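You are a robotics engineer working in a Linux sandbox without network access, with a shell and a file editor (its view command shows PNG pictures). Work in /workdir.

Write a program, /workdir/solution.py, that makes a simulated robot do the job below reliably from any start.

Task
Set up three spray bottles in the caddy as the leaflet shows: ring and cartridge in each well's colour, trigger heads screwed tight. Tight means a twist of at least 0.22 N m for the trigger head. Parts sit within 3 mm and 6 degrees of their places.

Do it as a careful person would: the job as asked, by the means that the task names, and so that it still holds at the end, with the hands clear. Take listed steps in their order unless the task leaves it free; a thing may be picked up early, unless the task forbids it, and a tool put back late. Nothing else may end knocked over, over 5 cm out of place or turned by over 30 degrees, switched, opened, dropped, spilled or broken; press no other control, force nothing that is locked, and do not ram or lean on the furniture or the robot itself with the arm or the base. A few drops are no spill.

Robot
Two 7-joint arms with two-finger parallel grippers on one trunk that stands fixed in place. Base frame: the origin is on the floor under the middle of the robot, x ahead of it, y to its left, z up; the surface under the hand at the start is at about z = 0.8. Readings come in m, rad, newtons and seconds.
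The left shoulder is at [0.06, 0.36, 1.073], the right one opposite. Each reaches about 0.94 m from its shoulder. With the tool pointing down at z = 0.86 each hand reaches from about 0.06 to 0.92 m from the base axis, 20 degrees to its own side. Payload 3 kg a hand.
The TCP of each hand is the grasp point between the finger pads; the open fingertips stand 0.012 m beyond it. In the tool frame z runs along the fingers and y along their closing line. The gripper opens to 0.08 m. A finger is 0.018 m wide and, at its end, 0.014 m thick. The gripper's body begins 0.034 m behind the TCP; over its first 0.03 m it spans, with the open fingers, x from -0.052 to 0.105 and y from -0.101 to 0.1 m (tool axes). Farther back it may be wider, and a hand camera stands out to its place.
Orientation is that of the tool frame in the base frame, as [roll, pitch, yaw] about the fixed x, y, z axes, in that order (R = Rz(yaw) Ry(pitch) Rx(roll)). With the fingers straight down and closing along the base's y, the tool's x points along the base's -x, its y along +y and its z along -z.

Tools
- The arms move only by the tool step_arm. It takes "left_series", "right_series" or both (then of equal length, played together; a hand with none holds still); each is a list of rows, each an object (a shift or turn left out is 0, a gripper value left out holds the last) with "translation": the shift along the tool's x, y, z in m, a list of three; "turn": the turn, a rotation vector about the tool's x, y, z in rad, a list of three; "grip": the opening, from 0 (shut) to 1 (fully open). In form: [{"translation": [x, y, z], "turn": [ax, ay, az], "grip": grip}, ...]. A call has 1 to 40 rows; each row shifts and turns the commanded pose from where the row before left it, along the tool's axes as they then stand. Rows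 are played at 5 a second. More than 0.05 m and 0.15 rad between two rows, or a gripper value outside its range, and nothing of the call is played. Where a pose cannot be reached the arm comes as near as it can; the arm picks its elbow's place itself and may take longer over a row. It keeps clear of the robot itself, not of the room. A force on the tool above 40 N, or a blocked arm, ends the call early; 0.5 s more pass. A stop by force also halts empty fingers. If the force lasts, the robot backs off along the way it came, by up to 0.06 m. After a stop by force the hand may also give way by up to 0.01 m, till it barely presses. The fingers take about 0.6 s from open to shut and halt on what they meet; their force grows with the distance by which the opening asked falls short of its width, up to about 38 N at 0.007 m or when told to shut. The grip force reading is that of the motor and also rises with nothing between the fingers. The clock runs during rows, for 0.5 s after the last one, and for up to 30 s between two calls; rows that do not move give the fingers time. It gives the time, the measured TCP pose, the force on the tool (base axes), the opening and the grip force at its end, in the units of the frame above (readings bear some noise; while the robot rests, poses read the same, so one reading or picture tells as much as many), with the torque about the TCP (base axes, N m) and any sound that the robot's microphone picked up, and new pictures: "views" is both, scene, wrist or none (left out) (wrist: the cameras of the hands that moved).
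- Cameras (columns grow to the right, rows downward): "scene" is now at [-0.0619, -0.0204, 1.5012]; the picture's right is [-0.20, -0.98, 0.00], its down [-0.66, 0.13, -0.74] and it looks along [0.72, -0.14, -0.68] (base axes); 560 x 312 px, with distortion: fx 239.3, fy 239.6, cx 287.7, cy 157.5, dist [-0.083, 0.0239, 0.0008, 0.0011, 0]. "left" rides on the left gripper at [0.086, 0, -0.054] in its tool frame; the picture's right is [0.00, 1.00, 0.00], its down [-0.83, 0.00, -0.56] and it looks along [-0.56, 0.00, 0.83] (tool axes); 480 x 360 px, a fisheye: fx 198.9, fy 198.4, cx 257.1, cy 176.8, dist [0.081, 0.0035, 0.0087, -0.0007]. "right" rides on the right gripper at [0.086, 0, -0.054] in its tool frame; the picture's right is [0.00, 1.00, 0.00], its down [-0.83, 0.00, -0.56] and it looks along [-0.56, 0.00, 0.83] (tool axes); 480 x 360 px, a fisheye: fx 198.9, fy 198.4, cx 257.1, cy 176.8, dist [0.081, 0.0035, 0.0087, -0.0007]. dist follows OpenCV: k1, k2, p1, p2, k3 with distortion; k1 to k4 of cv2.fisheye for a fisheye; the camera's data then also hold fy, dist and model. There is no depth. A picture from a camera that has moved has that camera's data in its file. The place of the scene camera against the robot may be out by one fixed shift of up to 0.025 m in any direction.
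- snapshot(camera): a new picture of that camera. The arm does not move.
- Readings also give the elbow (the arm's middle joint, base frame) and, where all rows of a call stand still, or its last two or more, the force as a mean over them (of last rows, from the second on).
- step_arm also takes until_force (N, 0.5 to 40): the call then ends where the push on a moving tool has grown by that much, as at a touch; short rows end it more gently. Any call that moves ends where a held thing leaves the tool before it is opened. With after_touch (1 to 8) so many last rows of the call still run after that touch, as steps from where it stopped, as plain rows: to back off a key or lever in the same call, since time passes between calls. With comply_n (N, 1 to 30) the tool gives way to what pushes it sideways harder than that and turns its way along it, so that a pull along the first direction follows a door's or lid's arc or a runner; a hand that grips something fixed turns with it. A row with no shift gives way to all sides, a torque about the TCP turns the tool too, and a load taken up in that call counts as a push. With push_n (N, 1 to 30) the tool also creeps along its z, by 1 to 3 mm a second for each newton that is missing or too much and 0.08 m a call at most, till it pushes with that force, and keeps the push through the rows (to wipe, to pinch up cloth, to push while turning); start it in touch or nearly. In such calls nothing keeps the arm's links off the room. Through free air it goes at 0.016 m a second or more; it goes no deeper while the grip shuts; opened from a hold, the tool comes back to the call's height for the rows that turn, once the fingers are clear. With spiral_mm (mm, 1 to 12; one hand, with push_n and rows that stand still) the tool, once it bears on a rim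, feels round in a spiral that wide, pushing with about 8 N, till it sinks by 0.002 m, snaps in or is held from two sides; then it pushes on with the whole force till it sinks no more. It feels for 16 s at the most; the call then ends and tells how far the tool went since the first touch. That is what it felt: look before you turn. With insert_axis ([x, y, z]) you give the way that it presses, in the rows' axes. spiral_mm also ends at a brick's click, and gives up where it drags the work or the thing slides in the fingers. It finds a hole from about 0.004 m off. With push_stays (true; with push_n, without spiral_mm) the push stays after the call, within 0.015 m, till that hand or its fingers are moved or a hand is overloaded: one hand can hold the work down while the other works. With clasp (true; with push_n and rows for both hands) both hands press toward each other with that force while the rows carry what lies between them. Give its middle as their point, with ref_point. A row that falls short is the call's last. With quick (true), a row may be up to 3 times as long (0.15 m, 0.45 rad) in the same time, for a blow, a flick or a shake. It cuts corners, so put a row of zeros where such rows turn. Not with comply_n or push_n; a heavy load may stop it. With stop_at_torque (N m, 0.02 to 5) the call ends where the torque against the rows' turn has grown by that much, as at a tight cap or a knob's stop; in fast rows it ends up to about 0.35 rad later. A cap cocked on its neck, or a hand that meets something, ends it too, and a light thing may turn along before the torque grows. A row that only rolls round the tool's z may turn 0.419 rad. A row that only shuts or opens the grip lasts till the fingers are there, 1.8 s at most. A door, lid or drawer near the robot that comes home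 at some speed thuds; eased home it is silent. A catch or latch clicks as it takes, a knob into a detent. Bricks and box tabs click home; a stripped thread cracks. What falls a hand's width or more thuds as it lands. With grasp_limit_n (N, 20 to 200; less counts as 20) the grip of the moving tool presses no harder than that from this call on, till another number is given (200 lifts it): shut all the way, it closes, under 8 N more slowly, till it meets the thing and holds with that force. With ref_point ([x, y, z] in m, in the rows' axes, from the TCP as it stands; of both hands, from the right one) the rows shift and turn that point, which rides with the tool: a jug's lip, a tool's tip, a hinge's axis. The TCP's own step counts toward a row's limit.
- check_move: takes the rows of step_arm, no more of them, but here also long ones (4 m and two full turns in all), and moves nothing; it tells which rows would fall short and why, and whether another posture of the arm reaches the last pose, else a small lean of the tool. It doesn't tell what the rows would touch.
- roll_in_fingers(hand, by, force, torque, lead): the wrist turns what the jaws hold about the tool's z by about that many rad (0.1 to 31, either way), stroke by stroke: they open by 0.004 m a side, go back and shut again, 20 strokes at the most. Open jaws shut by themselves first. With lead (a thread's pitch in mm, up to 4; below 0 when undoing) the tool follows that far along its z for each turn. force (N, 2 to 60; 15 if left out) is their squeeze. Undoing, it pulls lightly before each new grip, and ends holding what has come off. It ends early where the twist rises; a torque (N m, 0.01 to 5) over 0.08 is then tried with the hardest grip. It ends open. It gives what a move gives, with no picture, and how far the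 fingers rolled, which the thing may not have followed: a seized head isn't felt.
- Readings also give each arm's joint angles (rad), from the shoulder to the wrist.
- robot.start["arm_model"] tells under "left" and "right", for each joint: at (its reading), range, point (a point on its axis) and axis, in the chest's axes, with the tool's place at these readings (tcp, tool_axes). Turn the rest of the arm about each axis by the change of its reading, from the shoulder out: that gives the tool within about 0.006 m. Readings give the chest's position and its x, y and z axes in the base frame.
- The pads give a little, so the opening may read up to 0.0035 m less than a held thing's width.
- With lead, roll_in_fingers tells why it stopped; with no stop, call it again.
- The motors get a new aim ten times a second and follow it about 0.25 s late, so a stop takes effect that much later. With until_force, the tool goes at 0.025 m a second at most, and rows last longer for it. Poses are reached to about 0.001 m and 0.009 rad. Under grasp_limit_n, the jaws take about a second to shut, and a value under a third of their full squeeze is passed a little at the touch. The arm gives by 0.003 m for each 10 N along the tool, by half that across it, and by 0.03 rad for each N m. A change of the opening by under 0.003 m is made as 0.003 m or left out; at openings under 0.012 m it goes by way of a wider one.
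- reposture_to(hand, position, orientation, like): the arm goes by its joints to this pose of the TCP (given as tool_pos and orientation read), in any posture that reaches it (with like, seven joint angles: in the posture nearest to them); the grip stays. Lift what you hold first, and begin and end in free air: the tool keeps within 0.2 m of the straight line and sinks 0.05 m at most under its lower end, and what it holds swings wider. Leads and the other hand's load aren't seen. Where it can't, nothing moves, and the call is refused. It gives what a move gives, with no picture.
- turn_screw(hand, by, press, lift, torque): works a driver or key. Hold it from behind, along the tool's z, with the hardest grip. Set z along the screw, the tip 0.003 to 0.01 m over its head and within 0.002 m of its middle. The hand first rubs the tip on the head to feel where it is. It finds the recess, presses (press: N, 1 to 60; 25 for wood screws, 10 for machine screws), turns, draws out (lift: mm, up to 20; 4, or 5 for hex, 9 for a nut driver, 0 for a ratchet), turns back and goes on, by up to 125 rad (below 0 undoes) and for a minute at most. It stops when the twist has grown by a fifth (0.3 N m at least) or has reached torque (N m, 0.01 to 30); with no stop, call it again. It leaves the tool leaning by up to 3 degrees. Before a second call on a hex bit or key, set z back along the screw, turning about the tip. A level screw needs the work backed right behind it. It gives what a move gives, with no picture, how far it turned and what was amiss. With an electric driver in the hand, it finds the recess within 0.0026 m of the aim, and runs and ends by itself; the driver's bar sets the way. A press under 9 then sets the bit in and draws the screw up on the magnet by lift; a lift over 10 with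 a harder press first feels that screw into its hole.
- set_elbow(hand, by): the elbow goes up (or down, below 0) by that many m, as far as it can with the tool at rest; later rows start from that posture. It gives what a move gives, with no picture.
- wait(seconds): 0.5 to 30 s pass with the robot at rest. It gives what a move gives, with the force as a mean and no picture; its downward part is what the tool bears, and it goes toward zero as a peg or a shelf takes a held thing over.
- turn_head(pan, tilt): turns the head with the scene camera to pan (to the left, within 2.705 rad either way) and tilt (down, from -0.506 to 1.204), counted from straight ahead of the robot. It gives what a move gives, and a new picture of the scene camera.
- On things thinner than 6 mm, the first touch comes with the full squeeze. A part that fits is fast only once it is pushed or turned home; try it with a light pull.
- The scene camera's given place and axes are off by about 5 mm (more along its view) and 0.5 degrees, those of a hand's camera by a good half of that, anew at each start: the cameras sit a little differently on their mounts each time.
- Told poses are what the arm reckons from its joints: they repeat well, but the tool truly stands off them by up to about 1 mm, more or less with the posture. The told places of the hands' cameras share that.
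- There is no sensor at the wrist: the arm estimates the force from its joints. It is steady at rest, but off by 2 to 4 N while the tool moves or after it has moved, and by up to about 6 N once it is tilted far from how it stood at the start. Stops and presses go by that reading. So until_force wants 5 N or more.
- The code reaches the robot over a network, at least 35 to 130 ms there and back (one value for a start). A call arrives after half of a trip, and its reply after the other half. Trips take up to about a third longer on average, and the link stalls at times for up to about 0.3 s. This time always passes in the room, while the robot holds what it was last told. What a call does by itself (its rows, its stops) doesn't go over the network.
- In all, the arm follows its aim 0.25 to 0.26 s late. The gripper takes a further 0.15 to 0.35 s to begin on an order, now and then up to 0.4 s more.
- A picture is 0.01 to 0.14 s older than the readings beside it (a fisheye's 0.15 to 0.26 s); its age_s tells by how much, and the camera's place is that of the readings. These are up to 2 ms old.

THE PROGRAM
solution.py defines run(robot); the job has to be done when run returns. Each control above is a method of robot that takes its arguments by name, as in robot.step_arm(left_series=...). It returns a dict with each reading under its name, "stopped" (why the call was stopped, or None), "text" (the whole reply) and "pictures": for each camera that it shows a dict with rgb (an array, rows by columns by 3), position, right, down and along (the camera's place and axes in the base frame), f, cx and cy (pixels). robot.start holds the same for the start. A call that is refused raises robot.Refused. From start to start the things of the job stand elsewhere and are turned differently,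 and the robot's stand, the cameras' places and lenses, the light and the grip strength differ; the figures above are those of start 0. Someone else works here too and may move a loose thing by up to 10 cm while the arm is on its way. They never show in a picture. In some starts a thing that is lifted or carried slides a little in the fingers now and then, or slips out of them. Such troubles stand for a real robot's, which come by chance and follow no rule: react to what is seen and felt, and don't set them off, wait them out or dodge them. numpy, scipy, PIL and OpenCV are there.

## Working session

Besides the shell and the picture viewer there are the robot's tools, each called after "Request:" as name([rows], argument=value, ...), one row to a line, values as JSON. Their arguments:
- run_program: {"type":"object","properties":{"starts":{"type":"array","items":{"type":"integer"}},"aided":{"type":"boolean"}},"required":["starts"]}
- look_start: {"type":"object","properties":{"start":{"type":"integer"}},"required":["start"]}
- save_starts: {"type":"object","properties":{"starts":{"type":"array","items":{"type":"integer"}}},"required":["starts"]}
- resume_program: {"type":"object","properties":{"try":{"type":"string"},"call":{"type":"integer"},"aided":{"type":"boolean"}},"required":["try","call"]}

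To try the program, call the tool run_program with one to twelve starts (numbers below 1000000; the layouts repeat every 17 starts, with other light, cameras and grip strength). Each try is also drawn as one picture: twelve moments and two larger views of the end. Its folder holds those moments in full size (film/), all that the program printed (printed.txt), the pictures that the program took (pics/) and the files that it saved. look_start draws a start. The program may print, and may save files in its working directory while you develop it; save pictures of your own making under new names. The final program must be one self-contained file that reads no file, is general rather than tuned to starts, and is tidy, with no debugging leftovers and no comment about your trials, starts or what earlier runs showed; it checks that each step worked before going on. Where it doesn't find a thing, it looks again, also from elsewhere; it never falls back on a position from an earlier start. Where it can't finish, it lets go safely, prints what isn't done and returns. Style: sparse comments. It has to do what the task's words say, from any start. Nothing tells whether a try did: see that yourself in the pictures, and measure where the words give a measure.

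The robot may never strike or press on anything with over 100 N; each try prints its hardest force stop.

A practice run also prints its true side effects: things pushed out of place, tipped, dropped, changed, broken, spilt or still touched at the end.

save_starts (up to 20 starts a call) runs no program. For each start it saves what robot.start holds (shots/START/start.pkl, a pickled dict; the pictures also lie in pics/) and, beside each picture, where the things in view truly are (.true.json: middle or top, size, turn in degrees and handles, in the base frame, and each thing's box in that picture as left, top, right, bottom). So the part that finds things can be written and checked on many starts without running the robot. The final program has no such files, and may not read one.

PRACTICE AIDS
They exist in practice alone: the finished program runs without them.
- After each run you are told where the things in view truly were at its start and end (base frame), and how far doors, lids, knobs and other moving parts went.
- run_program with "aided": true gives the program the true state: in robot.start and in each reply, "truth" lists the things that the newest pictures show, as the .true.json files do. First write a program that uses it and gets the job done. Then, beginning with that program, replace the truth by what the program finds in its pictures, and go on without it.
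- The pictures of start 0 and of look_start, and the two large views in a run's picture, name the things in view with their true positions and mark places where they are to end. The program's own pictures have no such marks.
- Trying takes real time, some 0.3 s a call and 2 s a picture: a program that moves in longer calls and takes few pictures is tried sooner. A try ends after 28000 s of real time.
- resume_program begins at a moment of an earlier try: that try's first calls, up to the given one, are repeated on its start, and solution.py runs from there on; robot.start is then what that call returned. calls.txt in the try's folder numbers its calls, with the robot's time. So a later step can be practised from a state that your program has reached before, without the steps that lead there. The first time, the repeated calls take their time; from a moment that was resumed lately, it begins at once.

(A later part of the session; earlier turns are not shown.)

```bash
cd /workdir; cmp solution.py final_054.py && cat src/*.py | cmp - solution.py && echo "final in place"; head -24 solution.py; grep -n '#' solution.py | cut -c1-150; grep -n "print(" solution.py | cut -c1-140
```

```text
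final in place
"""Sets up three spray bottles in the caddy: bottles, rings, cartridges, then trigger heads."""
import copy
import itertools
import warnings

import cv2
import numpy as np
from scipy.spatial import ConvexHull, cKDTree
from scipy.spatial.transform import Rotation

warnings.filterwarnings("ignore", "Gimbal lock")

MM = 0.001
DEG = np.pi / 180
X, Y, Z = np.eye(3)
COUNTER = 0.800
MAT = COUNTER + 12 * MM
COLOURS = ("red", "green", "blue")
PARTS = ("bottle", "ring", "cartridge", "head")
CHANNEL = {"red": 0, "green": 1, "blue": 2, "white": 3, "dark": 4}


# ---------------------------------------------------------------- poses

23:# ---------------------------------------------------------------- poses
84:# ---------------------------------------------------------------- shapes (given in mm)
297:# ---------------------------------------------------------------- pictures
448:PAD_WEIGHT = 30  # the pads ride with the camera, so their edges are free of the arm's errors
503:# ---------------------------------------------------------------- finding things
791:# ---------------------------------------------------------------- arms and room
802:        self.low[3] = max(self.low[3], 0.5)  # short of the straight elbow
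809:        self.twin = self.spine(self.parked_joints[None])[0] * (1, -1, 1)  # the other arm, parked
877:# Tool frame: palm, its bulge in two steps, flange, plug, camera, boom, wrist, knob. A finger counts y from its pad.
886:# Board frame: what the hands may come close to, and the walls, shelf and stored things that they keep off.
972:# ---------------------------------------------------------------- ways to hold a part
975:CROWN, LIFT = 149 * MM, 127 * MM  # where a standing head is held, and how far it is lifted to clear its post
976:SAG = {"bottle": 22 * MM, "ring": 8 * MM, "cartridge": 12 * MM, "head": 40 * MM}  # a part may hang lower than reckoned
1018:    # The camera rides on the shroud's side, from where it sees the tube's end and the post.
1030:# How a part in a well is made fast: pressed down with the fingertips or, if it is a head, held to be screwed.
1035:# Where else a part can be pinched: the ends of the line on which the TCP may lie, the turn of the closing line,
1036:# width, depth of the pads, spins, and how far the closing jaws may draw the part along.
1129:# ---------------------------------------------------------------- planning
1398:        if load is not None:  # what is carried stays over the counter
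1408:# ---------------------------------------------------------------- the robot
1505:# ---------------------------------------------------------------- what is where
1510:THREAD_TURN, THREAD_TRAVEL = 617 * DEG, 5 * MM  # of a head, from the first touch till it is tight
1520:        self.unsure = False  # the top part has yet to be pressed home or screwed tight
1521:        self.turn_left = 0.0  # the least that its head has yet to be turned
1544:        self.give = 0.0  # of the margin round the low things behind the board, for a part that lies among them
1614:# ---------------------------------------------------------------- getting about and looking
1616:# Board frame: where the hands look from (x, y, height over the mat, yaw in degrees).
1631:        self.plan = self.grip = None  # the plan under way, and the pose of its part in the tool frame
1832:        if body.kind == "cartridge":  # a dark hole in a light flange
1857:# ---------------------------------------------------------------- the job
1861:COLLAR_ON = 24 * MM  # above its seat; from there on the thread may catch, and a head would lift its bottle
1864:PATIENCE = 10  # troubles in a row, with no part set up between them
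1881:        self.focus = None  # where to look again after trouble
1882:        self.clear = set()  # parts that the filled wells will not shut in
1883:        self.tried = []  # places at which the part in the hand was to be put down
1962:    # Choosing the next move
2028:    # Taking a part
2102:    # Putting it down
2284:    # Screwing a head on
1896:                print(f"Trying again: {trouble}.")
1938:                print(f"While finishing: {trouble}.")
1940:            print("Not done: the caddy was not found, so nothing is set up.")
1944:        print(f"Not done: {', '.join(undone)}." if undone else "All three bottles are set up.")
```

Request:
run_program(starts=[265,266,267,268,269,270,271,272,273,274,276,279])

```text
start 265: the program ran to its end; ended at 1148 s after 563 calls; force stops 1, the hardest at 40 N; side effects: none; picture: runs/056_start265/film.png
truly, at the start (base frame, m): square bottle middle [0.521, 0.127, 0.87], turned -12.0 degrees; red code ring middle [0.639, -0.444, 0.818], turned -171.0 degrees; red refill cartridge middle [0.519, -0.535, 0.836], turned 51.0 degrees; square bottle middle [0.63, 0.197, 0.87], turned 165.0 degrees; blue code ring middle [0.814, -0.491, 0.818], turned -126.0 degrees; blue refill cartridge middle [0.738, -0.294, 0.836], turned -16.0 degrees; square bottle middle [0.767, -0.104, 0.87], turned -45.0 degrees; green code ring middle [0.684, -0.56, 0.818], turned 104.0 degrees; green refill cartridge middle [0.741, -0.602, 0.812], turned -5.0 degrees; trigger head middle [0.528, -0.066, 0.836], turned 59.0 degrees; trigger head middle [0.777, 0.058, 0.833], turned 0.0 degrees; trigger head middle [0.771, -0.396, 0.836], turned 171.0 degrees; bottle caddy middle [0.635, -0.18, 0.833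], turned -90.0 degrees; bottle caddy leaflet middle [0.658, 0.472, 0.933], turned -96.0 degrees; bottle caddy board middle [0.67, -0.18, 0.863], turned -90.0 degrees; blue nozzle middle [1.028, 0.073, 1.068], turned to 0.0 degrees (shut 0.0, open 90.0)
truly, at the end (base frame, m): square bottle middle [0.636, -0.08, 0.874], turned -5.0 degrees; red code ring middle [0.636, -0.08, 0.908], turned -126.0 degrees; red refill cartridge middle [0.636, -0.08, 0.911], turned 19.0 degrees; square bottle middle [0.636, -0.18, 0.874], turned -5.0 degrees; blue code ring middle [0.636, -0.179, 0.908], turned -58.0 degrees; square bottle middle [0.636, -0.28, 0.874], turned 85.0 degrees; green code ring middle [0.636, -0.28, 0.908], turned 170.0 degrees; trigger head middle [0.623, -0.08, 0.904], turned -89.0 degrees; trigger head middle [0.623, -0.18, 0.904], turned -90.0 degrees; trigger head middle [0.622, -0.279, 0.904], turned -92.0 degrees
truly, parts that move: blue nozzle turns from 0 (shut) to 90 (open) degrees: 0 at the start, 0 to 0 on the way, 0 at the end; blue trigger turns from 0 (shut) to 30 (open) degrees: -0 at the start, -0 to -0 on the way, -0 at the end; top drawer slides from 0 (shut) to 475 (open) mm: 0 at the start, 0 to 0 on the way, 0 at the end; right double base unit door turns from 0 (shut) to 108 (open) degrees: 0 at the start, 0 to 0 on the way, 0 at the end; left double base unit door turns from 0 (shut) to 108 (open) degrees: 0 at the start, 0 to 0 on the way, 0 at the end; kitchen cleaner trigger turns from 0 (shut) to 20 (open) degrees: -0 at the start, -0 to -0 on the way, -0 at the end
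Trying again: the right arm did not get there (stopped (right hand): the held thing left the tool; the commanded pose is now the measured one).
Trying again: the head is not where it was put.
Trying again: the head slipped back into its stand.
Trying again: the head is no longer where it was.
All three bottles are set up.

start 266: the program ran to its end; ended at 1438 s after 699 calls; force stops 4, the hardest at 40 N; side effects: none; picture: runs/056_start266/film.png
truly, at the start (base frame, m): square bottle middle [0.583, -0.19, 0.87], turned -51.0 degrees; red code ring middle [0.889, -0.372, 0.815], turned 143.0 degrees; red refill cartridge middle [0.571, -0.278, 0.836], turned 79.0 degrees; square bottle middle [0.706, 0.136, 0.87], turned -118.0 degrees; blue code ring middle [0.782, -0.597, 0.818], turned -103.0 degrees; blue refill cartridge middle [0.874, -0.555, 0.836], turned 25.0 degrees; square bottle middle [0.71, 0.015, 0.87], turned 143.0 degrees; green code ring middle [0.611, -0.618, 0.818], turned -179.0 degrees; green refill cartridge middle [0.906, -0.287, 0.812], turned -88.0 degrees; trigger head middle [0.814, 0.068, 0.836], turned -115.0 degrees; trigger head middle [0.771, -0.236, 0.836], turned 67.0 degrees; trigger head middle [0.57, -0.368, 0.836], turned 54.0 degrees; bottle caddy leaflet middle [0.67, 0.428, 0.933], turned -82.0 degrees; bottle caddy middle [0.685, -0.23, 0.833], turned -90.0 degrees; bottle caddy board middle [0.72, -0.23, 0.863], turned -90.0 degrees
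truly, at the end (base frame, m): square bottle middle [0.685, -0.329, 0.874], turned -5.0 degrees; red code ring middle [0.686, -0.13, 0.908], turned -20.0 degrees; red refill cartridge middle [0.686, -0.13, 0.911], turned 40.0 degrees; square bottle middle [0.686, -0.129, 0.874], turned 85.0 degrees; blue code ring middle [0.686, -0.229, 0.908], turned -44.0 degrees; square bottle middle [0.686, -0.229, 0.874], turned 175.0 degrees; green code ring middle [0.685, -0.329, 0.908], turned -113.0 degrees; trigger head middle [0.673, -0.229, 0.904], turned -92.0 degrees; trigger head middle [0.673, -0.128, 0.904], turned -96.0 degrees; trigger head middle [0.672, -0.329, 0.904], turned -90.0 degrees
truly, parts that move: blue trigger turns from 0 (shut) to 30 (open) degrees: -0 at the start, -0 to -0 on the way, -0 at the end; kitchen cleaner trigger turns from 0 (shut) to 20 (open) degrees: -0 at the start, -0 to -0 on the way, -0 at the end; left double base unit door turns from 0 (shut) to 108 (open) degrees: 0 at the start, 0 to 0 on the way, 0 at the end; top drawer slides from 0 (shut) to 475 (open) mm: 0 at the start, 0 to 0 on the way, 0 at the end; right double base unit door turns from 0 (shut) to 108 (open) degrees: 0 at the start, 0 to 0 on the way, 0 at the end; blue nozzle turns from 0 (shut) to 90 (open) degrees: 0 at the start, 0 to 0 on the way, 0 at the end
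Trying again: the right arm did not get there (stopped (right hand): the held thing left the tool; the commanded pose is now the measured one).
Trying again: the head has swung in the fingers.
Trying again: the head is not where it was put.
Trying again: the right arm did not get there (stopped (right hand): the held thing left the tool; the commanded pose is now the measured one).
All three bottles are set up.

start 267: the program ran to its end; ended at 1054 s after 509 calls; force stops 0; side effects: none; picture: runs/056_start267/film.png
truly, at the start (base frame, m): square bottle middle [0.647, 0.131, 0.87], turned -14.0 degrees; red code ring middle [0.662, -0.615, 0.818], turned 102.0 degrees; red refill cartridge middle [0.741, -0.283, 0.836], turned 134.0 degrees; square bottle middle [0.533, 0.143, 0.87], turned -49.0 degrees; blue code ring middle [0.573, -0.511, 0.818], turned 6.0 degrees; blue refill cartridge middle [0.749, -0.455, 0.836], turned -71.0 degrees; square bottle middle [0.736, 0.07, 0.87], turned -112.0 degrees; green code ring middle [0.501, -0.573, 0.818], turned -10.0 degrees; green refill cartridge middle [0.759, -0.593, 0.836], turned 74.0 degrees; trigger head middle [0.771, -0.181, 0.844], turned -42.0 degrees; trigger head middle [0.469, -0.129, 0.832], turned 60.0 degrees; trigger head middle [0.48, -0.371, 0.836], turned 72.0 degrees; bottle caddy middle [0.585, -0.23, 0.833], turned -90.0 degrees; bottle caddy leaflet middle [0.643, 0.425, 0.933], turned -90.0 degrees; bottle caddy board middle [0.62, -0.23, 0.863], turned -90.0 degrees; blue nozzle middle [0.978, 0.023, 1.068], turned to 0.0 degrees (shut 0.0, open 90.0)
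truly, at the end (base frame, m): square bottle middle [0.585, -0.23, 0.874], turned -6.0 degrees; red code ring middle [0.586, -0.13, 0.908], turned 175.0 degrees; red refill cartridge middle [0.586, -0.13, 0.911], turned -102.0 degrees; square bottle middle [0.587, -0.13, 0.874], turned -96.0 degrees; blue code ring middle [0.585, -0.23, 0.908], turned 50.0 degrees; blue refill cartridge middle [0.585, -0.23, 0.911], turned -110.0 degrees; square bottle middle [0.584, -0.33, 0.874], turned -96.0 degrees; green code ring middle [0.583, -0.33, 0.908], turned 63.0 degrees; green refill cartridge middle [0.584, -0.33, 0.911], turned 40.0 degrees; trigger head middle [0.573, -0.129, 0.904], turned -92.0 degrees; trigger head middle [0.572, -0.229, 0.904], turned -92.0 degrees; trigger head middle [0.571, -0.33, 0.904], turned -90.0 degrees
truly, parts that move: blue nozzle turns from 0 (shut) to 90 (open) degrees: 0 at the start, 0 to 0 on the way, 0 at the end; blue trigger turns from 0 (shut) to 30 (open) degrees: -0 at the start, -0 to -0 on the way, -0 at the end; top drawer slides from 0 (shut) to 475 (open) mm: 0 at the start, 0 to 0 on the way, 0 at the end; right double base unit door turns from 0 (shut) to 108 (open) degrees: 0 at the start, 0 to 0 on the way, 0 at the end; left double base unit door turns from 0 (shut) to 108 (open) degrees: 0 at the start, 0 to 0 on the way, 0 at the end; kitchen cleaner trigger turns from 0 (shut) to 20 (open) degrees: -0 at the start, -0 to -0 on the way, -0 at the end
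Trying again: the head is no longer where it was.
Trying again: the head is no longer where it was.
All three bottles are set up.

start 268: the program ran to its end; ended at 1087 s after 527 calls; force stops 0; side effects: none; picture: runs/056_start268/film.png
truly, at the start (base frame, m): square bottle middle [0.433, 0.137, 0.87], turned 89.0 degrees; red code ring middle [0.458, -0.303, 0.818], turned 156.0 degrees; red refill cartridge middle [0.557, -0.423, 0.836], turned 120.0 degrees; square bottle middle [0.413, -0.006, 0.87], turned 23.0 degrees; blue code ring middle [0.479, -0.559, 0.818], turned 20.0 degrees; blue refill cartridge middle [0.574, -0.561, 0.836], turned -65.0 degrees; square bottle middle [0.532, 0.054, 0.87], turned -26.0 degrees; green code ring middle [0.431, -0.458, 0.818], turned -44.0 degrees; green refill cartridge middle [0.703, -0.55, 0.836], turned -7.0 degrees; trigger head middle [0.668, -0.11, 0.836], turned 140.0 degrees; trigger head middle [0.654, 0.026, 0.836], turned 51.0 degrees; trigger head middle [0.648, -0.294, 0.836], turned -175.0 degrees; bottle caddy middle [0.535, -0.18, 0.833], turned -90.0 degrees; bottle caddy board middle [0.57, -0.18, 0.863], turned -90.0 degrees; blue nozzle middle [0.928, 0.073, 1.068], turned to 0.0 degrees (shut 0.0, open 90.0); blue trigger middle [0.928, 0.073, 1.032], turned to -0.0 degrees (shut 0.0, open 30.0)
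truly, at the end (base frame, m): square bottle middle [0.537, -0.079, 0.874], turned 85.0 degrees; red code ring middle [0.537, -0.079, 0.908], turned -63.0 degrees; red refill cartridge middle [0.537, -0.08, 0.911], turned 82.0 degrees; square bottle middle [0.536, -0.179, 0.874], turned -5.0 degrees; blue code ring middle [0.536, -0.179, 0.908], turned 90.0 degrees; square bottle middle [0.536, -0.279, 0.874], turned -5.0 degrees; green code ring middle [0.536, -0.28, 0.908], turned 14.0 degrees; trigger head middle [0.523, -0.179, 0.904], turned -92.0 degrees; trigger head middle [0.523, -0.278, 0.904], turned -94.0 degrees; trigger head middle [0.524, -0.078, 0.904], turned -96.0 degrees; bottle caddy leaflet middle [0.526, 0.471, 0.933], turned -83.0 degrees
truly, parts that move: blue nozzle turns from 0 (shut) to 90 (open) degrees: 0 at the start, 0 to 0 on the way, 0 at the end; blue trigger turns from 0 (shut) to 30 (open) degrees: -0 at the start, -0 to -0 on the way, -0 at the end; kitchen cleaner trigger turns from 0 (shut) to 20 (open) degrees: -0 at the start, -0 to -0 on the way, -0 at the end; left double base unit door turns from 0 (shut) to 108 (open) degrees: 0 at the start, 0 to 0 on the way, 0 at the end; top drawer slides from 0 (shut) to 475 (open) mm: 0 at the start, 0 to 0 on the way, 0 at the end; right double base unit door turns from 0 (shut) to 108 (open) degrees: 0 at the start, 0 to 0 on the way, 0 at the end
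Trying again: the right arm did not get there (stopped (right hand): the held thing left the tool; the commanded pose is now the measured one).
All three bottles are set up.

start 269: the program ran to its end; ended at 947 s after 448 calls; force stops 0; side effects: none; picture: runs/056_start269/film.png
truly, at the start (base frame, m): square bottle middle [0.416, -0.118, 0.87], turned 83.0 degrees; red code ring middle [0.526, -0.458, 0.818], turned 45.0 degrees; red refill cartridge middle [0.419, -0.332, 0.836], turned 67.0 degrees; square bottle middle [0.452, 0.271, 0.825], turned -179.0 degrees; blue code ring middle [0.626, -0.541, 0.818], turned 53.0 degrees; blue refill cartridge middle [0.69, -0.468, 0.836], turned -82.0 degrees; square bottle middle [0.478, 0.089, 0.87], turned -39.0 degrees; green code ring middle [0.436, -0.225, 0.818], turned 171.0 degrees; green refill cartridge middle [0.641, -0.234, 0.836], turned 0.0 degrees; trigger head middle [0.725, -0.276, 0.824], turned -13.0 degrees; trigger head middle [0.611, 0.08, 0.836], turned 162.0 degrees; trigger head middle [0.609, -0.113, 0.836], turned 85.0 degrees; bottle caddy middle [0.535, -0.18, 0.833], turned -90.0 degrees; bottle caddy board middle [0.57, -0.18, 0.863], turned -90.0 degrees; bottle caddy leaflet middle [0.572, 0.481, 0.933], turned -88.0 degrees; sponge middle [0.841, -0.261, 0.816]
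truly, at the end (base frame, m): square bottle middle [0.536, -0.279, 0.874], turned 85.0 degrees; red code ring middle [0.536, -0.079, 0.908], turned 85.0 degrees; square bottle middle [0.536, -0.079, 0.874], turned -5.0 degrees; blue code ring middle [0.536, -0.179, 0.908], turned 112.0 degrees; square bottle middle [0.536, -0.179, 0.874], turned -95.0 degrees; green code ring middle [0.536, -0.28, 0.908], turned -125.0 degrees; green refill cartridge middle [0.536, -0.28, 0.911], turned -151.0 degrees; trigger head middle [0.523, -0.279, 0.904], turned -92.0 degrees; trigger head middle [0.523, -0.179, 0.904], turned -93.0 degrees; trigger head middle [0.523, -0.079, 0.904], turned -92.0 degrees
truly, parts that move: blue trigger turns from 0 (shut) to 30 (open) degrees: -0 at the start, -0 to -0 on the way, -0 at the end; left double base unit door turns from 0 (shut) to 108 (open) degrees: 0 at the start, 0 to 0 on the way, 0 at the end; top drawer slides from 0 (shut) to 475 (open) mm: 0 at the start, 0 to 0 on the way, 0 at the end; second drawer slides from 0 (shut) to 475 (open) mm: 0 at the start, 0 to 0 on the way, 0 at the end; third drawer slides from 0 (shut) to 475 (open) mm: 0 at the start, 0 to 0 on the way, 0 at the end; right double base unit door turns from 0 (shut) to 108 (open) degrees: 0 at the start, 0 to 0 on the way, 0 at the end; kitchen cleaner trigger turns from 0 (shut) to 20 (open) degrees: -0 at the start, -0 to -0 on the way, -0 at the end; blue nozzle turns from 0 (shut) to 90 (open) degrees: 0 at the start, 0 to 0 on the way, 0 at the end
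Trying again: the bottle is not where it was put.
All three bottles are set up.

start 270: the program ran to its end; ended at 1360 s after 600 calls; force stops 0; side effects: none; picture: runs/056_start270/film.png
truly, at the start (base frame, m): square bottle middle [0.53, -0.153, 0.87], turned -37.0 degrees; red code ring middle [0.736, -0.572, 0.818], turned -179.0 degrees; red refill cartridge middle [0.559, -0.299, 0.836], turned 137.0 degrees; square bottle middle [0.706, 0.098, 0.87], turned 44.0 degrees; blue code ring middle [0.81, -0.533, 0.818], turned 117.0 degrees; blue refill cartridge middle [0.717, -0.324, 0.836], turned 172.0 degrees; square bottle middle [0.545, 0.091, 0.87], turned -142.0 degrees; green code ring middle [0.698, -0.479, 0.818], turned -90.0 degrees; green refill cartridge middle [0.657, -0.536, 0.836], turned -113.0 degrees; trigger head middle [0.736, -0.385, 0.836], turned -110.0 degrees; trigger head middle [0.817, -0.253, 0.833], turned 34.0 degrees; trigger head middle [0.819, -0.353, 0.836], turned -97.0 degrees; bottle caddy middle [0.635, -0.23, 0.833], turned -90.0 degrees; bottle caddy leaflet middle [0.652, 0.416, 0.933], turned -87.0 degrees; bottle caddy board middle [0.67, -0.23, 0.863], turned -90.0 degrees; measuring jug middle [0.975, 0.15, 0.872], turned 110.0 degrees
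truly, at the end (base frame, m): square bottle middle [0.634, -0.329, 0.874], turned -5.0 degrees; red code ring middle [0.636, -0.129, 0.908], turned -83.0 degrees; red refill cartridge middle [0.636, -0.129, 0.911], turned 110.0 degrees; square bottle middle [0.636, -0.129, 0.874], turned 84.0 degrees; blue code ring middle [0.635, -0.229, 0.908], turned 101.0 degrees; blue refill cartridge middle [0.635, -0.23, 0.911], turned -33.0 degrees; square bottle middle [0.635, -0.229, 0.874], turned 175.0 degrees; green code ring middle [0.634, -0.33, 0.908], turned -68.0 degrees; green refill cartridge middle [0.634, -0.33, 0.911], turned -148.0 degrees; trigger head middle [0.622, -0.229, 0.904], turned -89.0 degrees; trigger head middle [0.623, -0.129, 0.904], turned -92.0 degrees; trigger head middle [0.621, -0.329, 0.904], turned -90.0 degrees
truly, parts that move: blue trigger turns from 0 (shut) to 30 (open) degrees: -0 at the start, -0 to -0 on the way, -0 at the end; left double base unit door turns from 0 (shut) to 108 (open) degrees: 0 at the start, 0 to 0 on the way, 0 at the end; top drawer slides from 0 (shut) to 475 (open) mm: 0 at the start, 0 to 0 on the way, 0 at the end; kitchen cleaner trigger turns from 0 (shut) to 20 (open) degrees: -0 at the start, -0 to -0 on the way, -0 at the end; blue nozzle turns from 0 (shut) to 90 (open) degrees: 0 at the start, 0 to 0 on the way, 0 at the end
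Trying again: the right hand was stopped or lost its part on the way up.
Trying again: the fingers missed the red ring.
All three bottles are set up.

start 271: the program ran to its end; ended at 1822 s after 820 calls; force stops 0; side effects: none; picture: runs/056_start271/film.png
truly, at the start (base frame, m): square bottle middle [0.495, 0.008, 0.87], turned 96.0 degrees; red code ring middle [0.451, -0.38, 0.815], turned -73.0 degrees; red refill cartridge middle [0.66, -0.091, 0.836], turned -175.0 degrees; square bottle middle [0.714, 0.146, 0.87], turned 108.0 degrees; blue code ring middle [0.753, -0.506, 0.818], turned 120.0 degrees; blue refill cartridge middle [0.465, -0.273, 0.836], turned 122.0 degrees; square bottle middle [0.491, 0.176, 0.87], turned 7.0 degrees; green code ring middle [0.734, -0.413, 0.818], turned 163.0 degrees; green refill cartridge middle [0.482, -0.216, 0.836], turned -149.0 degrees; trigger head middle [0.683, -0.216, 0.836], turned -110.0 degrees; trigger head middle [0.591, 0.125, 0.836], turned -28.0 degrees; trigger head middle [0.62, -0.371, 0.836], turned 166.0 degrees; bottle caddy middle [0.585, -0.13, 0.833], turned -90.0 degrees; bottle caddy board middle [0.62, -0.13, 0.863], turned -90.0 degrees; bottle caddy leaflet middle [0.604, 0.539, 0.933], turned -93.0 degrees
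truly, at the end (base frame, m): square bottle middle [0.585, -0.231, 0.874], turned 84.0 degrees; red code ring middle [0.586, -0.031, 0.908], turned -144.0 degrees; red refill cartridge middle [0.586, -0.031, 0.911], turned 102.0 degrees; square bottle middle [0.586, -0.031, 0.874], turned 90.0 degrees; blue code ring middle [0.585, -0.132, 0.908], turned -174.0 degrees; square bottle middle [0.585, -0.131, 0.874], turned -5.0 degrees; green code ring middle [0.584, -0.232, 0.908], turned -118.0 degrees; trigger head middle [0.644, -0.111, 0.836], turned 118.0 degrees; trigger head middle [0.571, -0.23, 0.904], turned -95.0 degrees; trigger head middle [0.572, -0.131, 0.904], turned -92.0 degrees
truly, parts that move: blue trigger turns from 0 (shut) to 30 (open) degrees: -0 at the start, -0 to -0 on the way, -0 at the end; left double base unit door turns from 0 (shut) to 108 (open) degrees: 0 at the start, 0 to 0 on the way, 0 at the end; top drawer slides from 0 (shut) to 475 (open) mm: 0 at the start, 0 to 0 on the way, 0 at the end; right double base unit door turns from 0 (shut) to 108 (open) degrees: 0 at the start, 0 to 0 on the way, 0 at the end; kitchen cleaner trigger turns from 0 (shut) to 20 (open) degrees: -0 at the start, -0 to -0 on the way, -0 at the end; blue nozzle turns from 0 (shut) to 90 (open) degrees: 0 at the start, 0 to 0 on the way, 0 at the end
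Trying again: the right arm did not get there (stopped (right hand): the held thing left the tool; the commanded pose is now the measured one).
Trying again: the right arm did not get there (stopped (right hand): the held thing left the tool; the commanded pose is now the measured one).
Trying again: no head is in reach.
Trying again: no head is in reach.
Trying again: no head is in reach.
Trying again: no head is in reach.
Trying again: no head is in reach.
Trying again: no head is in reach.
Trying again: no head is in reach.
Trying again: no head is in reach.
Trying again: no head is in reach.
Trying again: no head is in reach.
Not done: head of the red well.

start 272: the program ran to its end; ended at 1081 s after 522 calls; force stops 0; side effects: none; picture: runs/056_start272/film.png
truly, at the start (base frame, m): square bottle middle [0.708, 0.218, 0.87], turned 151.0 degrees; red code ring middle [0.638, -0.525, 0.816], turned -102.0 degrees; red refill cartridge middle [0.762, -0.319, 0.836], turned 104.0 degrees; square bottle middle [0.782, 0.032, 0.87], turned -8.0 degrees; blue code ring middle [0.846, -0.381, 0.818], turned -4.0 degrees; blue refill cartridge middle [0.782, -0.368, 0.836], turned 179.0 degrees; square bottle middle [0.828, 0.172, 0.87], turned -155.0 degrees; green code ring middle [0.748, -0.507, 0.818], turned 48.0 degrees; green refill cartridge middle [0.564, -0.09, 0.836], turned 172.0 degrees; trigger head middle [0.872, 0.093, 0.836], turned -99.0 degrees; trigger head middle [0.583, -0.27, 0.836], turned 68.0 degrees; trigger head middle [0.819, -0.186, 0.836], turned 145.0 degrees; bottle caddy leaflet middle [0.709, 0.513, 0.933], turned -77.0 degrees; bottle caddy middle [0.685, -0.13, 0.833], turned -90.0 degrees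; bottle caddy board middle [0.72, -0.13, 0.863], turned -90.0 degrees
truly, at the end (base frame, m): square bottle middle [0.685, -0.129, 0.874], turned -5.0 degrees; red code ring middle [0.686, -0.029, 0.908], turned 68.0 degrees; square bottle middle [0.684, -0.229, 0.874], turned -95.0 degrees; blue code ring middle [0.685, -0.129, 0.908], turned 65.0 degrees; square bottle middle [0.686, -0.029, 0.874], turned 174.0 degrees; green code ring middle [0.684, -0.229, 0.908], turned 61.0 degrees; trigger head middle [0.673, -0.029, 0.904], turned -90.0 degrees; trigger head middle [0.671, -0.229, 0.904], turned -93.0 degrees; trigger head middle [0.672, -0.128, 0.904], turned -94.0 degrees
truly, parts that move: blue trigger turns from 0 (shut) to 30 (open) degrees: -0 at the start, -0 to -0 on the way, -0 at the end; top drawer slides from 0 (shut) to 475 (open) mm: 0 at the start, 0 to 0 on the way, 0 at the end; right double base unit door turns from 0 (shut) to 108 (open) degrees: 0 at the start, 0 to 0 on the way, 0 at the end; left double base unit door turns from 0 (shut) to 108 (open) degrees: 0 at the start, 0 to 0 on the way, 0 at the end; kitchen cleaner trigger turns from 0 (shut) to 20 (open) degrees: -0 at the start, -0 to -0 on the way, -0 at the end
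Trying again: the head slipped back into its stand.
All three bottles are set up.

start 273: the program ran to its end; ended at 1014 s after 488 calls; force stops 0; side effects: none; picture: runs/056_start273/film.png
truly, at the start (base frame, m): square bottle middle [0.661, 0.183, 0.865], turned 97.0 degrees; red code ring middle [0.778, -0.568, 0.818], turned -105.0 degrees; red refill cartridge middle [0.814, -0.384, 0.836], turned -102.0 degrees; square bottle middle [0.561, 0.135, 0.87], turned -84.0 degrees; blue code ring middle [0.505, -0.597, 0.817], turned 84.0 degrees; blue refill cartridge middle [0.565, -0.595, 0.836], turned 144.0 degrees; square bottle middle [0.535, -0.111, 0.87], turned 155.0 degrees; green code ring middle [0.751, -0.437, 0.818], turned -136.0 degrees; green refill cartridge middle [0.539, -0.44, 0.836], turned 57.0 degrees; trigger head middle [0.708, 0.032, 0.836], turned 84.0 degrees; trigger head middle [0.762, -0.263, 0.836], turned -127.0 degrees; trigger head middle [0.518, -0.339, 0.836], turned 39.0 degrees; bottle caddy leaflet middle [0.698, 0.424, 0.933], turned -90.0 degrees; bottle caddy middle [0.635, -0.23, 0.833], turned -90.0 degrees; bottle caddy board middle [0.67, -0.23, 0.863], turned -90.0 degrees
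truly, at the end (base frame, m): square bottle middle [0.636, -0.129, 0.874], turned -96.0 degrees; red code ring middle [0.637, -0.129, 0.908], turned -48.0 degrees; red refill cartridge middle [0.637, -0.129, 0.911], turned 44.0 degrees; square bottle middle [0.635, -0.229, 0.874], turned -96.0 degrees; blue code ring middle [0.635, -0.229, 0.908], turned 92.0 degrees; blue refill cartridge middle [0.636, -0.229, 0.911], turned 121.0 degrees; square bottle middle [0.634, -0.329, 0.874], turned 174.0 degrees; green code ring middle [0.634, -0.329, 0.908], turned -59.0 degrees; green refill cartridge middle [0.634, -0.329, 0.911], turned 14.0 degrees; trigger head middle [0.623, -0.128, 0.904], turned -94.0 degrees; trigger head middle [0.622, -0.228, 0.904], turned -96.0 degrees; trigger head middle [0.621, -0.33, 0.904], turned -89.0 degrees
truly, parts that move: blue trigger turns from 0 (shut) to 30 (open) degrees: -0 at the start, -0 to -0 on the way, -0 at the end; left double base unit door turns from 0 (shut) to 108 (open) degrees: 0 at the start, 0 to 0 on the way, 0 at the end; top drawer slides from 0 (shut) to 475 (open) mm: 0 at the start, 0 to 0 on the way, 0 at the end; second drawer slides from 0 (shut) to 475 (open) mm: 0 at the start, 0 to 0 on the way, 0 at the end; right double base unit door turns from 0 (shut) to 108 (open) degrees: 0 at the start, 0 to 0 on the way, 0 at the end; kitchen cleaner trigger turns from 0 (shut) to 20 (open) degrees: -0 at the start, -0 to -0 on the way, -0 at the end; blue nozzle turns from 0 (shut) to 90 (open) degrees: 0 at the start, 0 to 0 on the way, 0 at the end
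Trying again: the head is not where it was put.
Trying again: the blue cartridge is no longer where it was.
All three bottles are set up.

start 274: the program ran to its end; ended at 1042 s after 511 calls; force stops 0; side effects: none; picture: runs/056_start274/film.png
truly, at the start (base frame, m): square bottle middle [0.669, 0.19, 0.87], turned -27.0 degrees; red code ring middle [0.52, -0.18, 0.818], turned 78.0 degrees; red refill cartridge middle [0.705, -0.249, 0.836], turned -66.0 degrees; square bottle middle [0.811, 0.033, 0.87], turned 125.0 degrees; blue code ring middle [0.522, -0.264, 0.818], turned 105.0 degrees; blue refill cartridge middle [0.686, -0.54, 0.836], turned -169.0 degrees; square bottle middle [0.665, 0.047, 0.87], turned 83.0 degrees; green code ring middle [0.829, -0.459, 0.818], turned -126.0 degrees; green refill cartridge middle [0.513, -0.482, 0.836], turned -81.0 degrees; trigger head middle [0.786, -0.345, 0.836], turned -149.0 degrees; trigger head middle [0.823, -0.215, 0.836], turned -118.0 degrees; trigger head middle [0.602, -0.574, 0.836], turned 42.0 degrees; bottle caddy leaflet middle [0.631, 0.463, 0.933], turned -81.0 degrees; bottle caddy middle [0.635, -0.18, 0.833], turned -90.0 degrees; bottle caddy board middle [0.67, -0.18, 0.863], turned -90.0 degrees
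truly, at the end (base frame, m): square bottle middle [0.636, -0.08, 0.874], turned 174.0 degrees; red code ring middle [0.636, -0.08, 0.908], turned 136.0 degrees; red refill cartridge middle [0.636, -0.08, 0.911], turned -171.0 degrees; square bottle middle [0.635, -0.18, 0.874], turned -5.0 degrees; blue code ring middle [0.635, -0.179, 0.908], turned -138.0 degrees; blue refill cartridge middle [0.635, -0.18, 0.911], turned 166.0 degrees; square bottle middle [0.635, -0.28, 0.874], turned 85.0 degrees; green code ring middle [0.634, -0.28, 0.908], turned -39.0 degrees; green refill cartridge middle [0.634, -0.279, 0.911], turned -116.0 degrees; trigger head middle [0.623, -0.079, 0.904], turned -92.0 degrees; trigger head middle [0.622, -0.18, 0.904], turned -90.0 degrees; trigger head middle [0.622, -0.279, 0.904], turned -92.0 degrees
truly, parts that move: blue trigger turns from 0 (shut) to 30 (open) degrees: -0 at the start, -0 to -0 on the way, -0 at the end; top drawer slides from 0 (shut) to 475 (open) mm: 0 at the start, 0 to 0 on the way, 0 at the end; left double base unit door turns from 0 (shut) to 108 (open) degrees: 0 at the start, 0 to 0 on the way, 0 at the end; right double base unit door turns from 0 (shut) to 108 (open) degrees: 0 at the start, 0 to 0 on the way, 0 at the end; kitchen cleaner trigger turns from 0 (shut) to 20 (open) degrees: -0 at the start, -0 to -0 on the way, -0 at the end; blue nozzle turns from 0 (shut) to 90 (open) degrees: 0 at the start, 0 to 0 on the way, 0 at the end
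Trying again: the right hand was stopped or lost its part on the way up.
Trying again: the right arm did not get there (stopped (right hand): the held thing left the tool; the commanded pose is now the measured one).
All three bottles are set up.

start 276: the program ran to its end; ended at 1232 s after 571 calls; force stops 0; side effects: none; picture: runs/056_start276/film.png
truly, at the start (base frame, m): square bottle middle [0.875, 0.009, 0.87], turned -5.0 degrees; red code ring middle [0.565, -0.369, 0.818], turned -40.0 degrees; red refill cartridge middle [0.593, -0.512, 0.836], turned -11.0 degrees; square bottle middle [0.599, 0.005, 0.87], turned 77.0 degrees; blue code ring middle [0.776, -0.346, 0.818], turned -21.0 degrees; blue refill cartridge middle [0.676, -0.551, 0.836], turned 12.0 degrees; square bottle middle [0.715, 0.051, 0.87], turned -99.0 degrees; green code ring middle [0.74, -0.551, 0.818], turned -119.0 degrees; green refill cartridge middle [0.844, -0.443, 0.836], turned -3.0 degrees; trigger head middle [0.716, 0.191, 0.834], turned 80.0 degrees; trigger head middle [0.606, -0.194, 0.836], turned 100.0 degrees; trigger head middle [0.877, -0.175, 0.835], turned -179.0 degrees; bottle caddy middle [0.685, -0.18, 0.833], turned -90.0 degrees; bottle caddy leaflet middle [0.731, 0.484, 0.933], turned -88.0 degrees; bottle caddy board middle [0.72, -0.18, 0.863], turned -90.0 degrees
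truly, at the end (base frame, m): square bottle middle [0.685, -0.079, 0.874], turned -95.0 degrees; red code ring middle [0.684, -0.079, 0.908], turned 40.0 degrees; red refill cartridge middle [0.685, -0.079, 0.911], turned -49.0 degrees; square bottle middle [0.684, -0.279, 0.874], turned 85.0 degrees; blue code ring middle [0.684, -0.18, 0.908], turned -113.0 degrees; square bottle middle [0.685, -0.179, 0.874], turned -95.0 degrees; green code ring middle [0.684, -0.279, 0.908], turned -9.0 degrees; trigger head middle [0.671, -0.279, 0.904], turned -91.0 degrees; trigger head middle [0.672, -0.079, 0.904], turned -92.0 degrees; trigger head middle [0.671, -0.179, 0.904], turned -92.0 degrees
truly, parts that move: blue trigger turns from 0 (shut) to 30 (open) degrees: -0 at the start, -0 to -0 on the way, -0 at the end; right double base unit door turns from 0 (shut) to 108 (open) degrees: 0 at the start, 0 to 0 on the way, 0 at the end; left double base unit door turns from 0 (shut) to 108 (open) degrees: 0 at the start, 0 to 0 on the way, 0 at the end; kitchen cleaner trigger turns from 0 (shut) to 20 (open) degrees: -0 at the start, -0 to -0 on the way, -0 at the end; top drawer slides from 0 (shut) to 475 (open) mm: 0 at the start, 0 to 0 on the way, 0 at the end
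Trying again: the right hand was stopped or lost its part on the way up.
Trying again: the head slipped out of the fingers.
All three bottles are set up.

start 279: the program ran to its end; ended at 1072 s after 502 calls; force stops 0; side effects: none; picture: runs/056_start279/film.png
truly, at the start (base frame, m): square bottle middle [0.652, 0.059, 0.87], turned 98.0 degrees; red code ring middle [0.454, -0.319, 0.816], turned 11.0 degrees; red refill cartridge middle [0.485, -0.59, 0.836], turned -49.0 degrees; square bottle middle [0.534, 0.079, 0.87], turned -120.0 degrees; blue code ring middle [0.774, -0.553, 0.818], turned -162.0 degrees; blue refill cartridge middle [0.723, -0.482, 0.836], turned -151.0 degrees; square bottle middle [0.763, -0.212, 0.87], turned 104.0 degrees; green code ring middle [0.614, -0.657, 0.818], turned -77.0 degrees; green refill cartridge middle [0.718, -0.698, 0.812], turned -171.0 degrees; trigger head middle [0.474, -0.236, 0.836], turned 70.0 degrees; trigger head middle [0.702, -0.314, 0.836], turned -82.0 degrees; trigger head middle [0.78, -0.413, 0.836], turned -100.0 degrees; bottle caddy leaflet middle [0.629, 0.345, 0.933], turned -89.0 degrees; bottle caddy middle [0.585, -0.28, 0.833], turned -90.0 degrees; bottle caddy board middle [0.62, -0.28, 0.863], turned -90.0 degrees; blue nozzle middle [0.978, -0.027, 1.068], turned to 0.0 degrees (shut 0.0, open 90.0)
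truly, at the end (base frame, m): square bottle middle [0.582, -0.38, 0.874], turned 85.0 degrees; red code ring middle [0.582, -0.18, 0.908], turned -14.0 degrees; red refill cartridge middle [0.582, -0.18, 0.911], turned -66.0 degrees; square bottle middle [0.582, -0.18, 0.874], turned -95.0 degrees; blue code ring middle [0.583, -0.28, 0.908], turned -162.0 degrees; blue refill cartridge middle [0.583, -0.28, 0.911], turned 165.0 degrees; square bottle middle [0.582, -0.28, 0.874], turned 85.0 degrees; green code ring middle [0.582, -0.38, 0.908], turned -98.0 degrees; green refill cartridge middle [0.583, -0.379, 0.911], turned -134.0 degrees; trigger head middle [0.569, -0.18, 0.904], turned -90.0 degrees; trigger head middle [0.569, -0.28, 0.904], turned -91.0 degrees; trigger head middle [0.569, -0.38, 0.904], turned -89.0 degrees
truly, parts that move: blue nozzle turns from 0 (shut) to 90 (open) degrees: 0 at the start, 0 to 0 on the way, 0 at the end; blue trigger turns from 0 (shut) to 30 (open) degrees: -0 at the start, -0 to -0 on the way, -0 at the end; top drawer slides from 0 (shut) to 475 (open) mm: 0 at the start, 0 to 0 on the way, 0 at the end; kitchen cleaner trigger turns from 0 (shut) to 20 (open) degrees: -0 at the start, -0 to -0 on the way, -0 at the end; left double base unit door turns from 0 (shut) to 108 (open) degrees: 0 at the start, 0 to 0 on the way, 0 at the end; right double base unit door turns from 0 (shut) to 108 (open) degrees: 0 at the start, 0 to 0 on the way, 0 at the end
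Trying again: the right hand was stopped or lost its part on the way up.
Trying again: the head is no longer where it was.
Trying again: the right arm did not get there (stopped (right hand): the held thing left the tool; the commanded pose is now the measured one).
All three bottles are set up.
```

```bash
cd /workdir; ls runs/056_start271/pics | grep png | tail -90 | tr '\n' ' '; cat t84.py; sed -n 85,181p src/d_arm.py
```

```text
512_right.png 531_right.png 536_right.png 539_right.png 544_right.png 547_right.png 550_right.png 555_left.png 561_left.png 565_left.png 568_left.png 571_left.png 576_left.png 582_left.png 586_left.png 589_left.png 592_left.png 597_right.png 600_right.png 604_right.png 607_right.png 610_right.png 617_right.png 620_right.png 624_right.png 627_right.png 630_right.png 635_left.png 639_left.png 642_left.png 645_left.png 650_left.png 656_left.png 660_left.png 663_left.png 666_left.png 671_right.png 674_right.png 678_right.png 681_right.png 684_right.png 691_right.png 694_right.png 698_right.png 701_right.png 704_right.png 709_left.png 715_left.png 719_left.png 722_left.png 725_left.png 730_left.png 736_left.png 740_left.png 743_left.png 746_left.png 751_right.png 754_right.png 758_right.png 761_right.png 764_right.png 771_right.png 774_right.png 778_right.png 781_right.png 784_right.png 789_left.png 793_left.png 796_left.png 799_left.png 803_left.png 810_left.png 814_left.png 817_left.png 820_left.png 825_right.png 828_right.png 832_right.png 835_right.png 838_right.png 844_right.png 847_right.png 852_right.png 855_right.png 858_right.png 863_left.png 869_left.png 873_left.png 876_left.png 879_left.png from fin import *
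run='053_start245'
sc,mk,ids,V=fviews(run)
for w in sc.wells:
    for k in PARTS:
        if k=='head' and w.colour!='blue': continue
        w.put(Body(w.name(k),w.seat(k)),False)
for first_ in (529,634,650,690,759,778,797,836,995,724):
    k=ids.index(first_); n=10 if first_==724 else 4
    R=[mk(i) for i in ids[k:k+n]]; pt=None if n==10 else np.r_[np.mean([v.tool[:2,3] for v in R],0),MAT]; t=time.time()
    found,rej=search(['head'],R,[sc.board]+sc.bodies(),sc.board,pt)
    print(first_,round(time.time()-t),[(round(b.score,2),np.round(b.centre,3).tolist(),np.round(b.T[:3,0],1).tolist(),round(b.T[2,2],2)) for b in found],[round(b.score,2) for b in rej[:2]])
def beyond(a, b):
    return np.sqrt(np.maximum(a, 0) ** 2 + np.maximum(b, 0) ** 2) + np.minimum(np.maximum(a, b), 0)


# Tool frame: palm, its bulge in two steps, flange, plug, camera, boom, wrist, knob. A finger counts y from its pad.
HAND = MM * np.array([[(-18.5, 18.5), (-104, 104), (-104, -35)], [(-25.5, 25.5), (-104, 0), (-92, -70)],
                      [(-32, 32), (-104, 0), (-140, -92)], [(-32.5, 32.5), (-45, 50), (-105, -88)],
                      [(-54, 0), (-16, 16), (-82, -47)], [(72, 113), (-18, 18), (-85, -47)],
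                      [(20, 100), (-14, 14), (-102, -70)], [(-45, 45), (-45, 45), (-215, -105)],
                      [(0, 80), (0, 80), (-158, -112)]])
HAND_CORNERS = [radius * MM for radius in (6, 6, 10, 32, 4, 2, 2, 45, 28)]
FINGER = MM * np.array([[(-9, 9), (0, 14.5), (-7.5, 12)], [(-10, 10), (0, 20), (-14, -7.5)],
                        [(-11, 11), (3, 26), (-35, -14)]])
# Board frame: what the hands may come close to, and the walls, shelf and stored things that they keep off.
FLOORS = np.array([[(-0.2, 1), (-1, 2), (-1, COUNTER - MAT)], [(-0.16, 0.16), (-0.39, 0.39), (-1, 0)]])
KEEP_OFF = MM * np.array([
    [(-999, 999), (-999, -620), (-99, 999)], [(440, 999), (-999, 999), (-99, 999)],
    [(250, 999), (-999, 999), (590, 999)], [(226, 999), (-999, 999), (-99, 24)],
    [(210, 999), (0, 280), (-99, 52)], [(205, 999), (-430, -340), (-99, 72)],
    [(245, 999), (300, 999), (-99, 150)], [(290, 999), (140, 290), (-99, 300)],
    [(335, 999), (-999, 999), (-99, 300)], [(140, 999), (500, 999), (-99, 150)]])
FAR = 25 * MM
BATCH = 128


def hand_gaps(points, T, opening, sweep=0.0, far=14 * MM):
    """The least distance of the hand at each pose from the points; sweep adds its way in along z."""
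    hand, finger = HAND.copy(), FINGER.copy()
    hand[:, 2, 0] -= sweep
    finger[:, 2, 0] -= sweep
    half, gaps = np.broadcast_to(opening, len(T)) / 2, np.full(len(T), far)
    for k in range(0, len(T), 24):
        rows = np.arange(k, min(k + 24, len(T)))
        middles = T[rows, :3, 3] - 0.08 * T[rows, :3, 2]
        near = points[((points > middles.min(0) - 0.16) & (points < middles.max(0) + 0.16)).all(1)]
        back = inv(T[rows]).astype(np.float32)
        x, y, z = (back[:, :3, :3] @ near.T.astype(np.float32) + back[:, :3, 3:]).swapaxes(0, 1)
        pad = abs(y) - half[rows, None].astype(np.float32)
        by_hand = (z < far - 35 * MM) & (abs(y) < 104 * MM + far) & (abs(x - 30 * MM) < 84 * MM + far)
        by_finger = (z < far + 12 * MM) & (abs(x) < 11 * MM + far) & (abs(pad - 13 * MM) < 13 * MM + far)
        for close, across, boxes, corners in ((by_hand, y, hand, HAND_CORNERS), (by_finger, pad, finger, (0, 0, 0))):
            counts = close.sum(1)
            if counts.any():
                found = box_gaps(np.array([x[close], across[close], z[close]]).T, boxes, corners)
                hit = rows[counts > 0]
                gaps[hit] = np.minimum(gaps[hit], np.minimum.reduceat(found, (counts.cumsum() - counts)[counts > 0]))
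    return gaps


class World:
    """What stands in the way: the given bodies and the room around the board."""

    def __init__(self, board, bodies, zones=(), give=0.0):
        self.back, self.bodies, self.zones = inv(board.T), [board, *bodies], np.array([*KEEP_OFF, *zones])
        self.zones[self.zones[:, 2, 1] < 0.1] += give * np.array([(1, 0), (1, -1), (0, -0.5)])
        self.points = np.vstack([body.skin for body in self.bodies])
        self.tree = cKDTree(self.points)

    def room_gaps(self, T, opening):
        """Distances of the hand from the floors and from the zones."""
        hand, finger = (np.vstack([block(*box) for box in boxes]) for boxes in (HAND, FINGER))
        finger = finger + np.broadcast_to(opening, len(T))[:, None, None] * Y / 2
        corners = np.hstack([np.tile(hand, (len(T), 1, 1)), finger, finger * (1, -1, 1)])
        corners = carry(self.back @ T, corners).astype(np.float32)
        floors = box_gaps(corners, FLOORS)
        floors[:, :len(hand)] -= 3 * MM
        return floors.min(1), box_gaps(corners, self.zones).min(1)

    def arm_gaps(self, arm, q):
        """The least distance of the arm from anything, the other arm included."""
        spine = arm.spine(q)
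        room = box_gaps(carry(self.back, spine[:, :-1]), np.vstack([FLOORS, self.zones]))
        things = self.tree.query(spine[:, :-1], distance_upper_bound=0.1)[0]
        twin = np.linalg.norm(spine[:, :, None] - arm.twin, axis=-1).min((1, 2)) - 0.22
        return np.minimum(np.minimum(room, things).min(1) - 62 * MM, np.minimum(twin, FAR))

    def load_gaps(self, T, load):
        """For the load at each pose, the least distances from the room and from the bodies; below 0 inside them."""
        if len(T) > BATCH:
            return np.hstack([self.load_gaps(T[k:k + BATCH], load) for k in range(0, len(T), BATCH)])
        points = carry(T, load)
        room = box_gaps(carry(self.back, points), np.vstack([FLOORS, self.zones])).min(1) + 4 * MM
        gaps, low, high = np.full(len(points), FAR), points.min(1) - FAR, points.max(1) + FAR
        for body in self.bodies:
            for piece in body.shape.solids:
                corners = carry(body.T, piece.corners)
                rows = np.flatnonzero(((high > corners.min(0)) & (low < corners.max(0))).all(1))
                if len(rows) and piece.radius < 0.3:
                    near = (points[rows] > corners.min(0) - FAR) & (points[rows] < corners.max(0) + FAR)
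                    row, k = np.nonzero(near.all(2))
                    np.minimum.at(gaps, rows[row], -piece.depth(carry(inv(body.T), points[rows[row], k])))
        return np.array([room, gaps])

    def gaps(self, T, opening):
        """The least distance of the hand from anything; the fingers may come closer to the floors."""
        floors, zones = self.room_gaps(T, opening)
        return np.min([floors + 3 * MM, zones, hand_gaps(self.points, T, opening, far=FAR)], 0)
```

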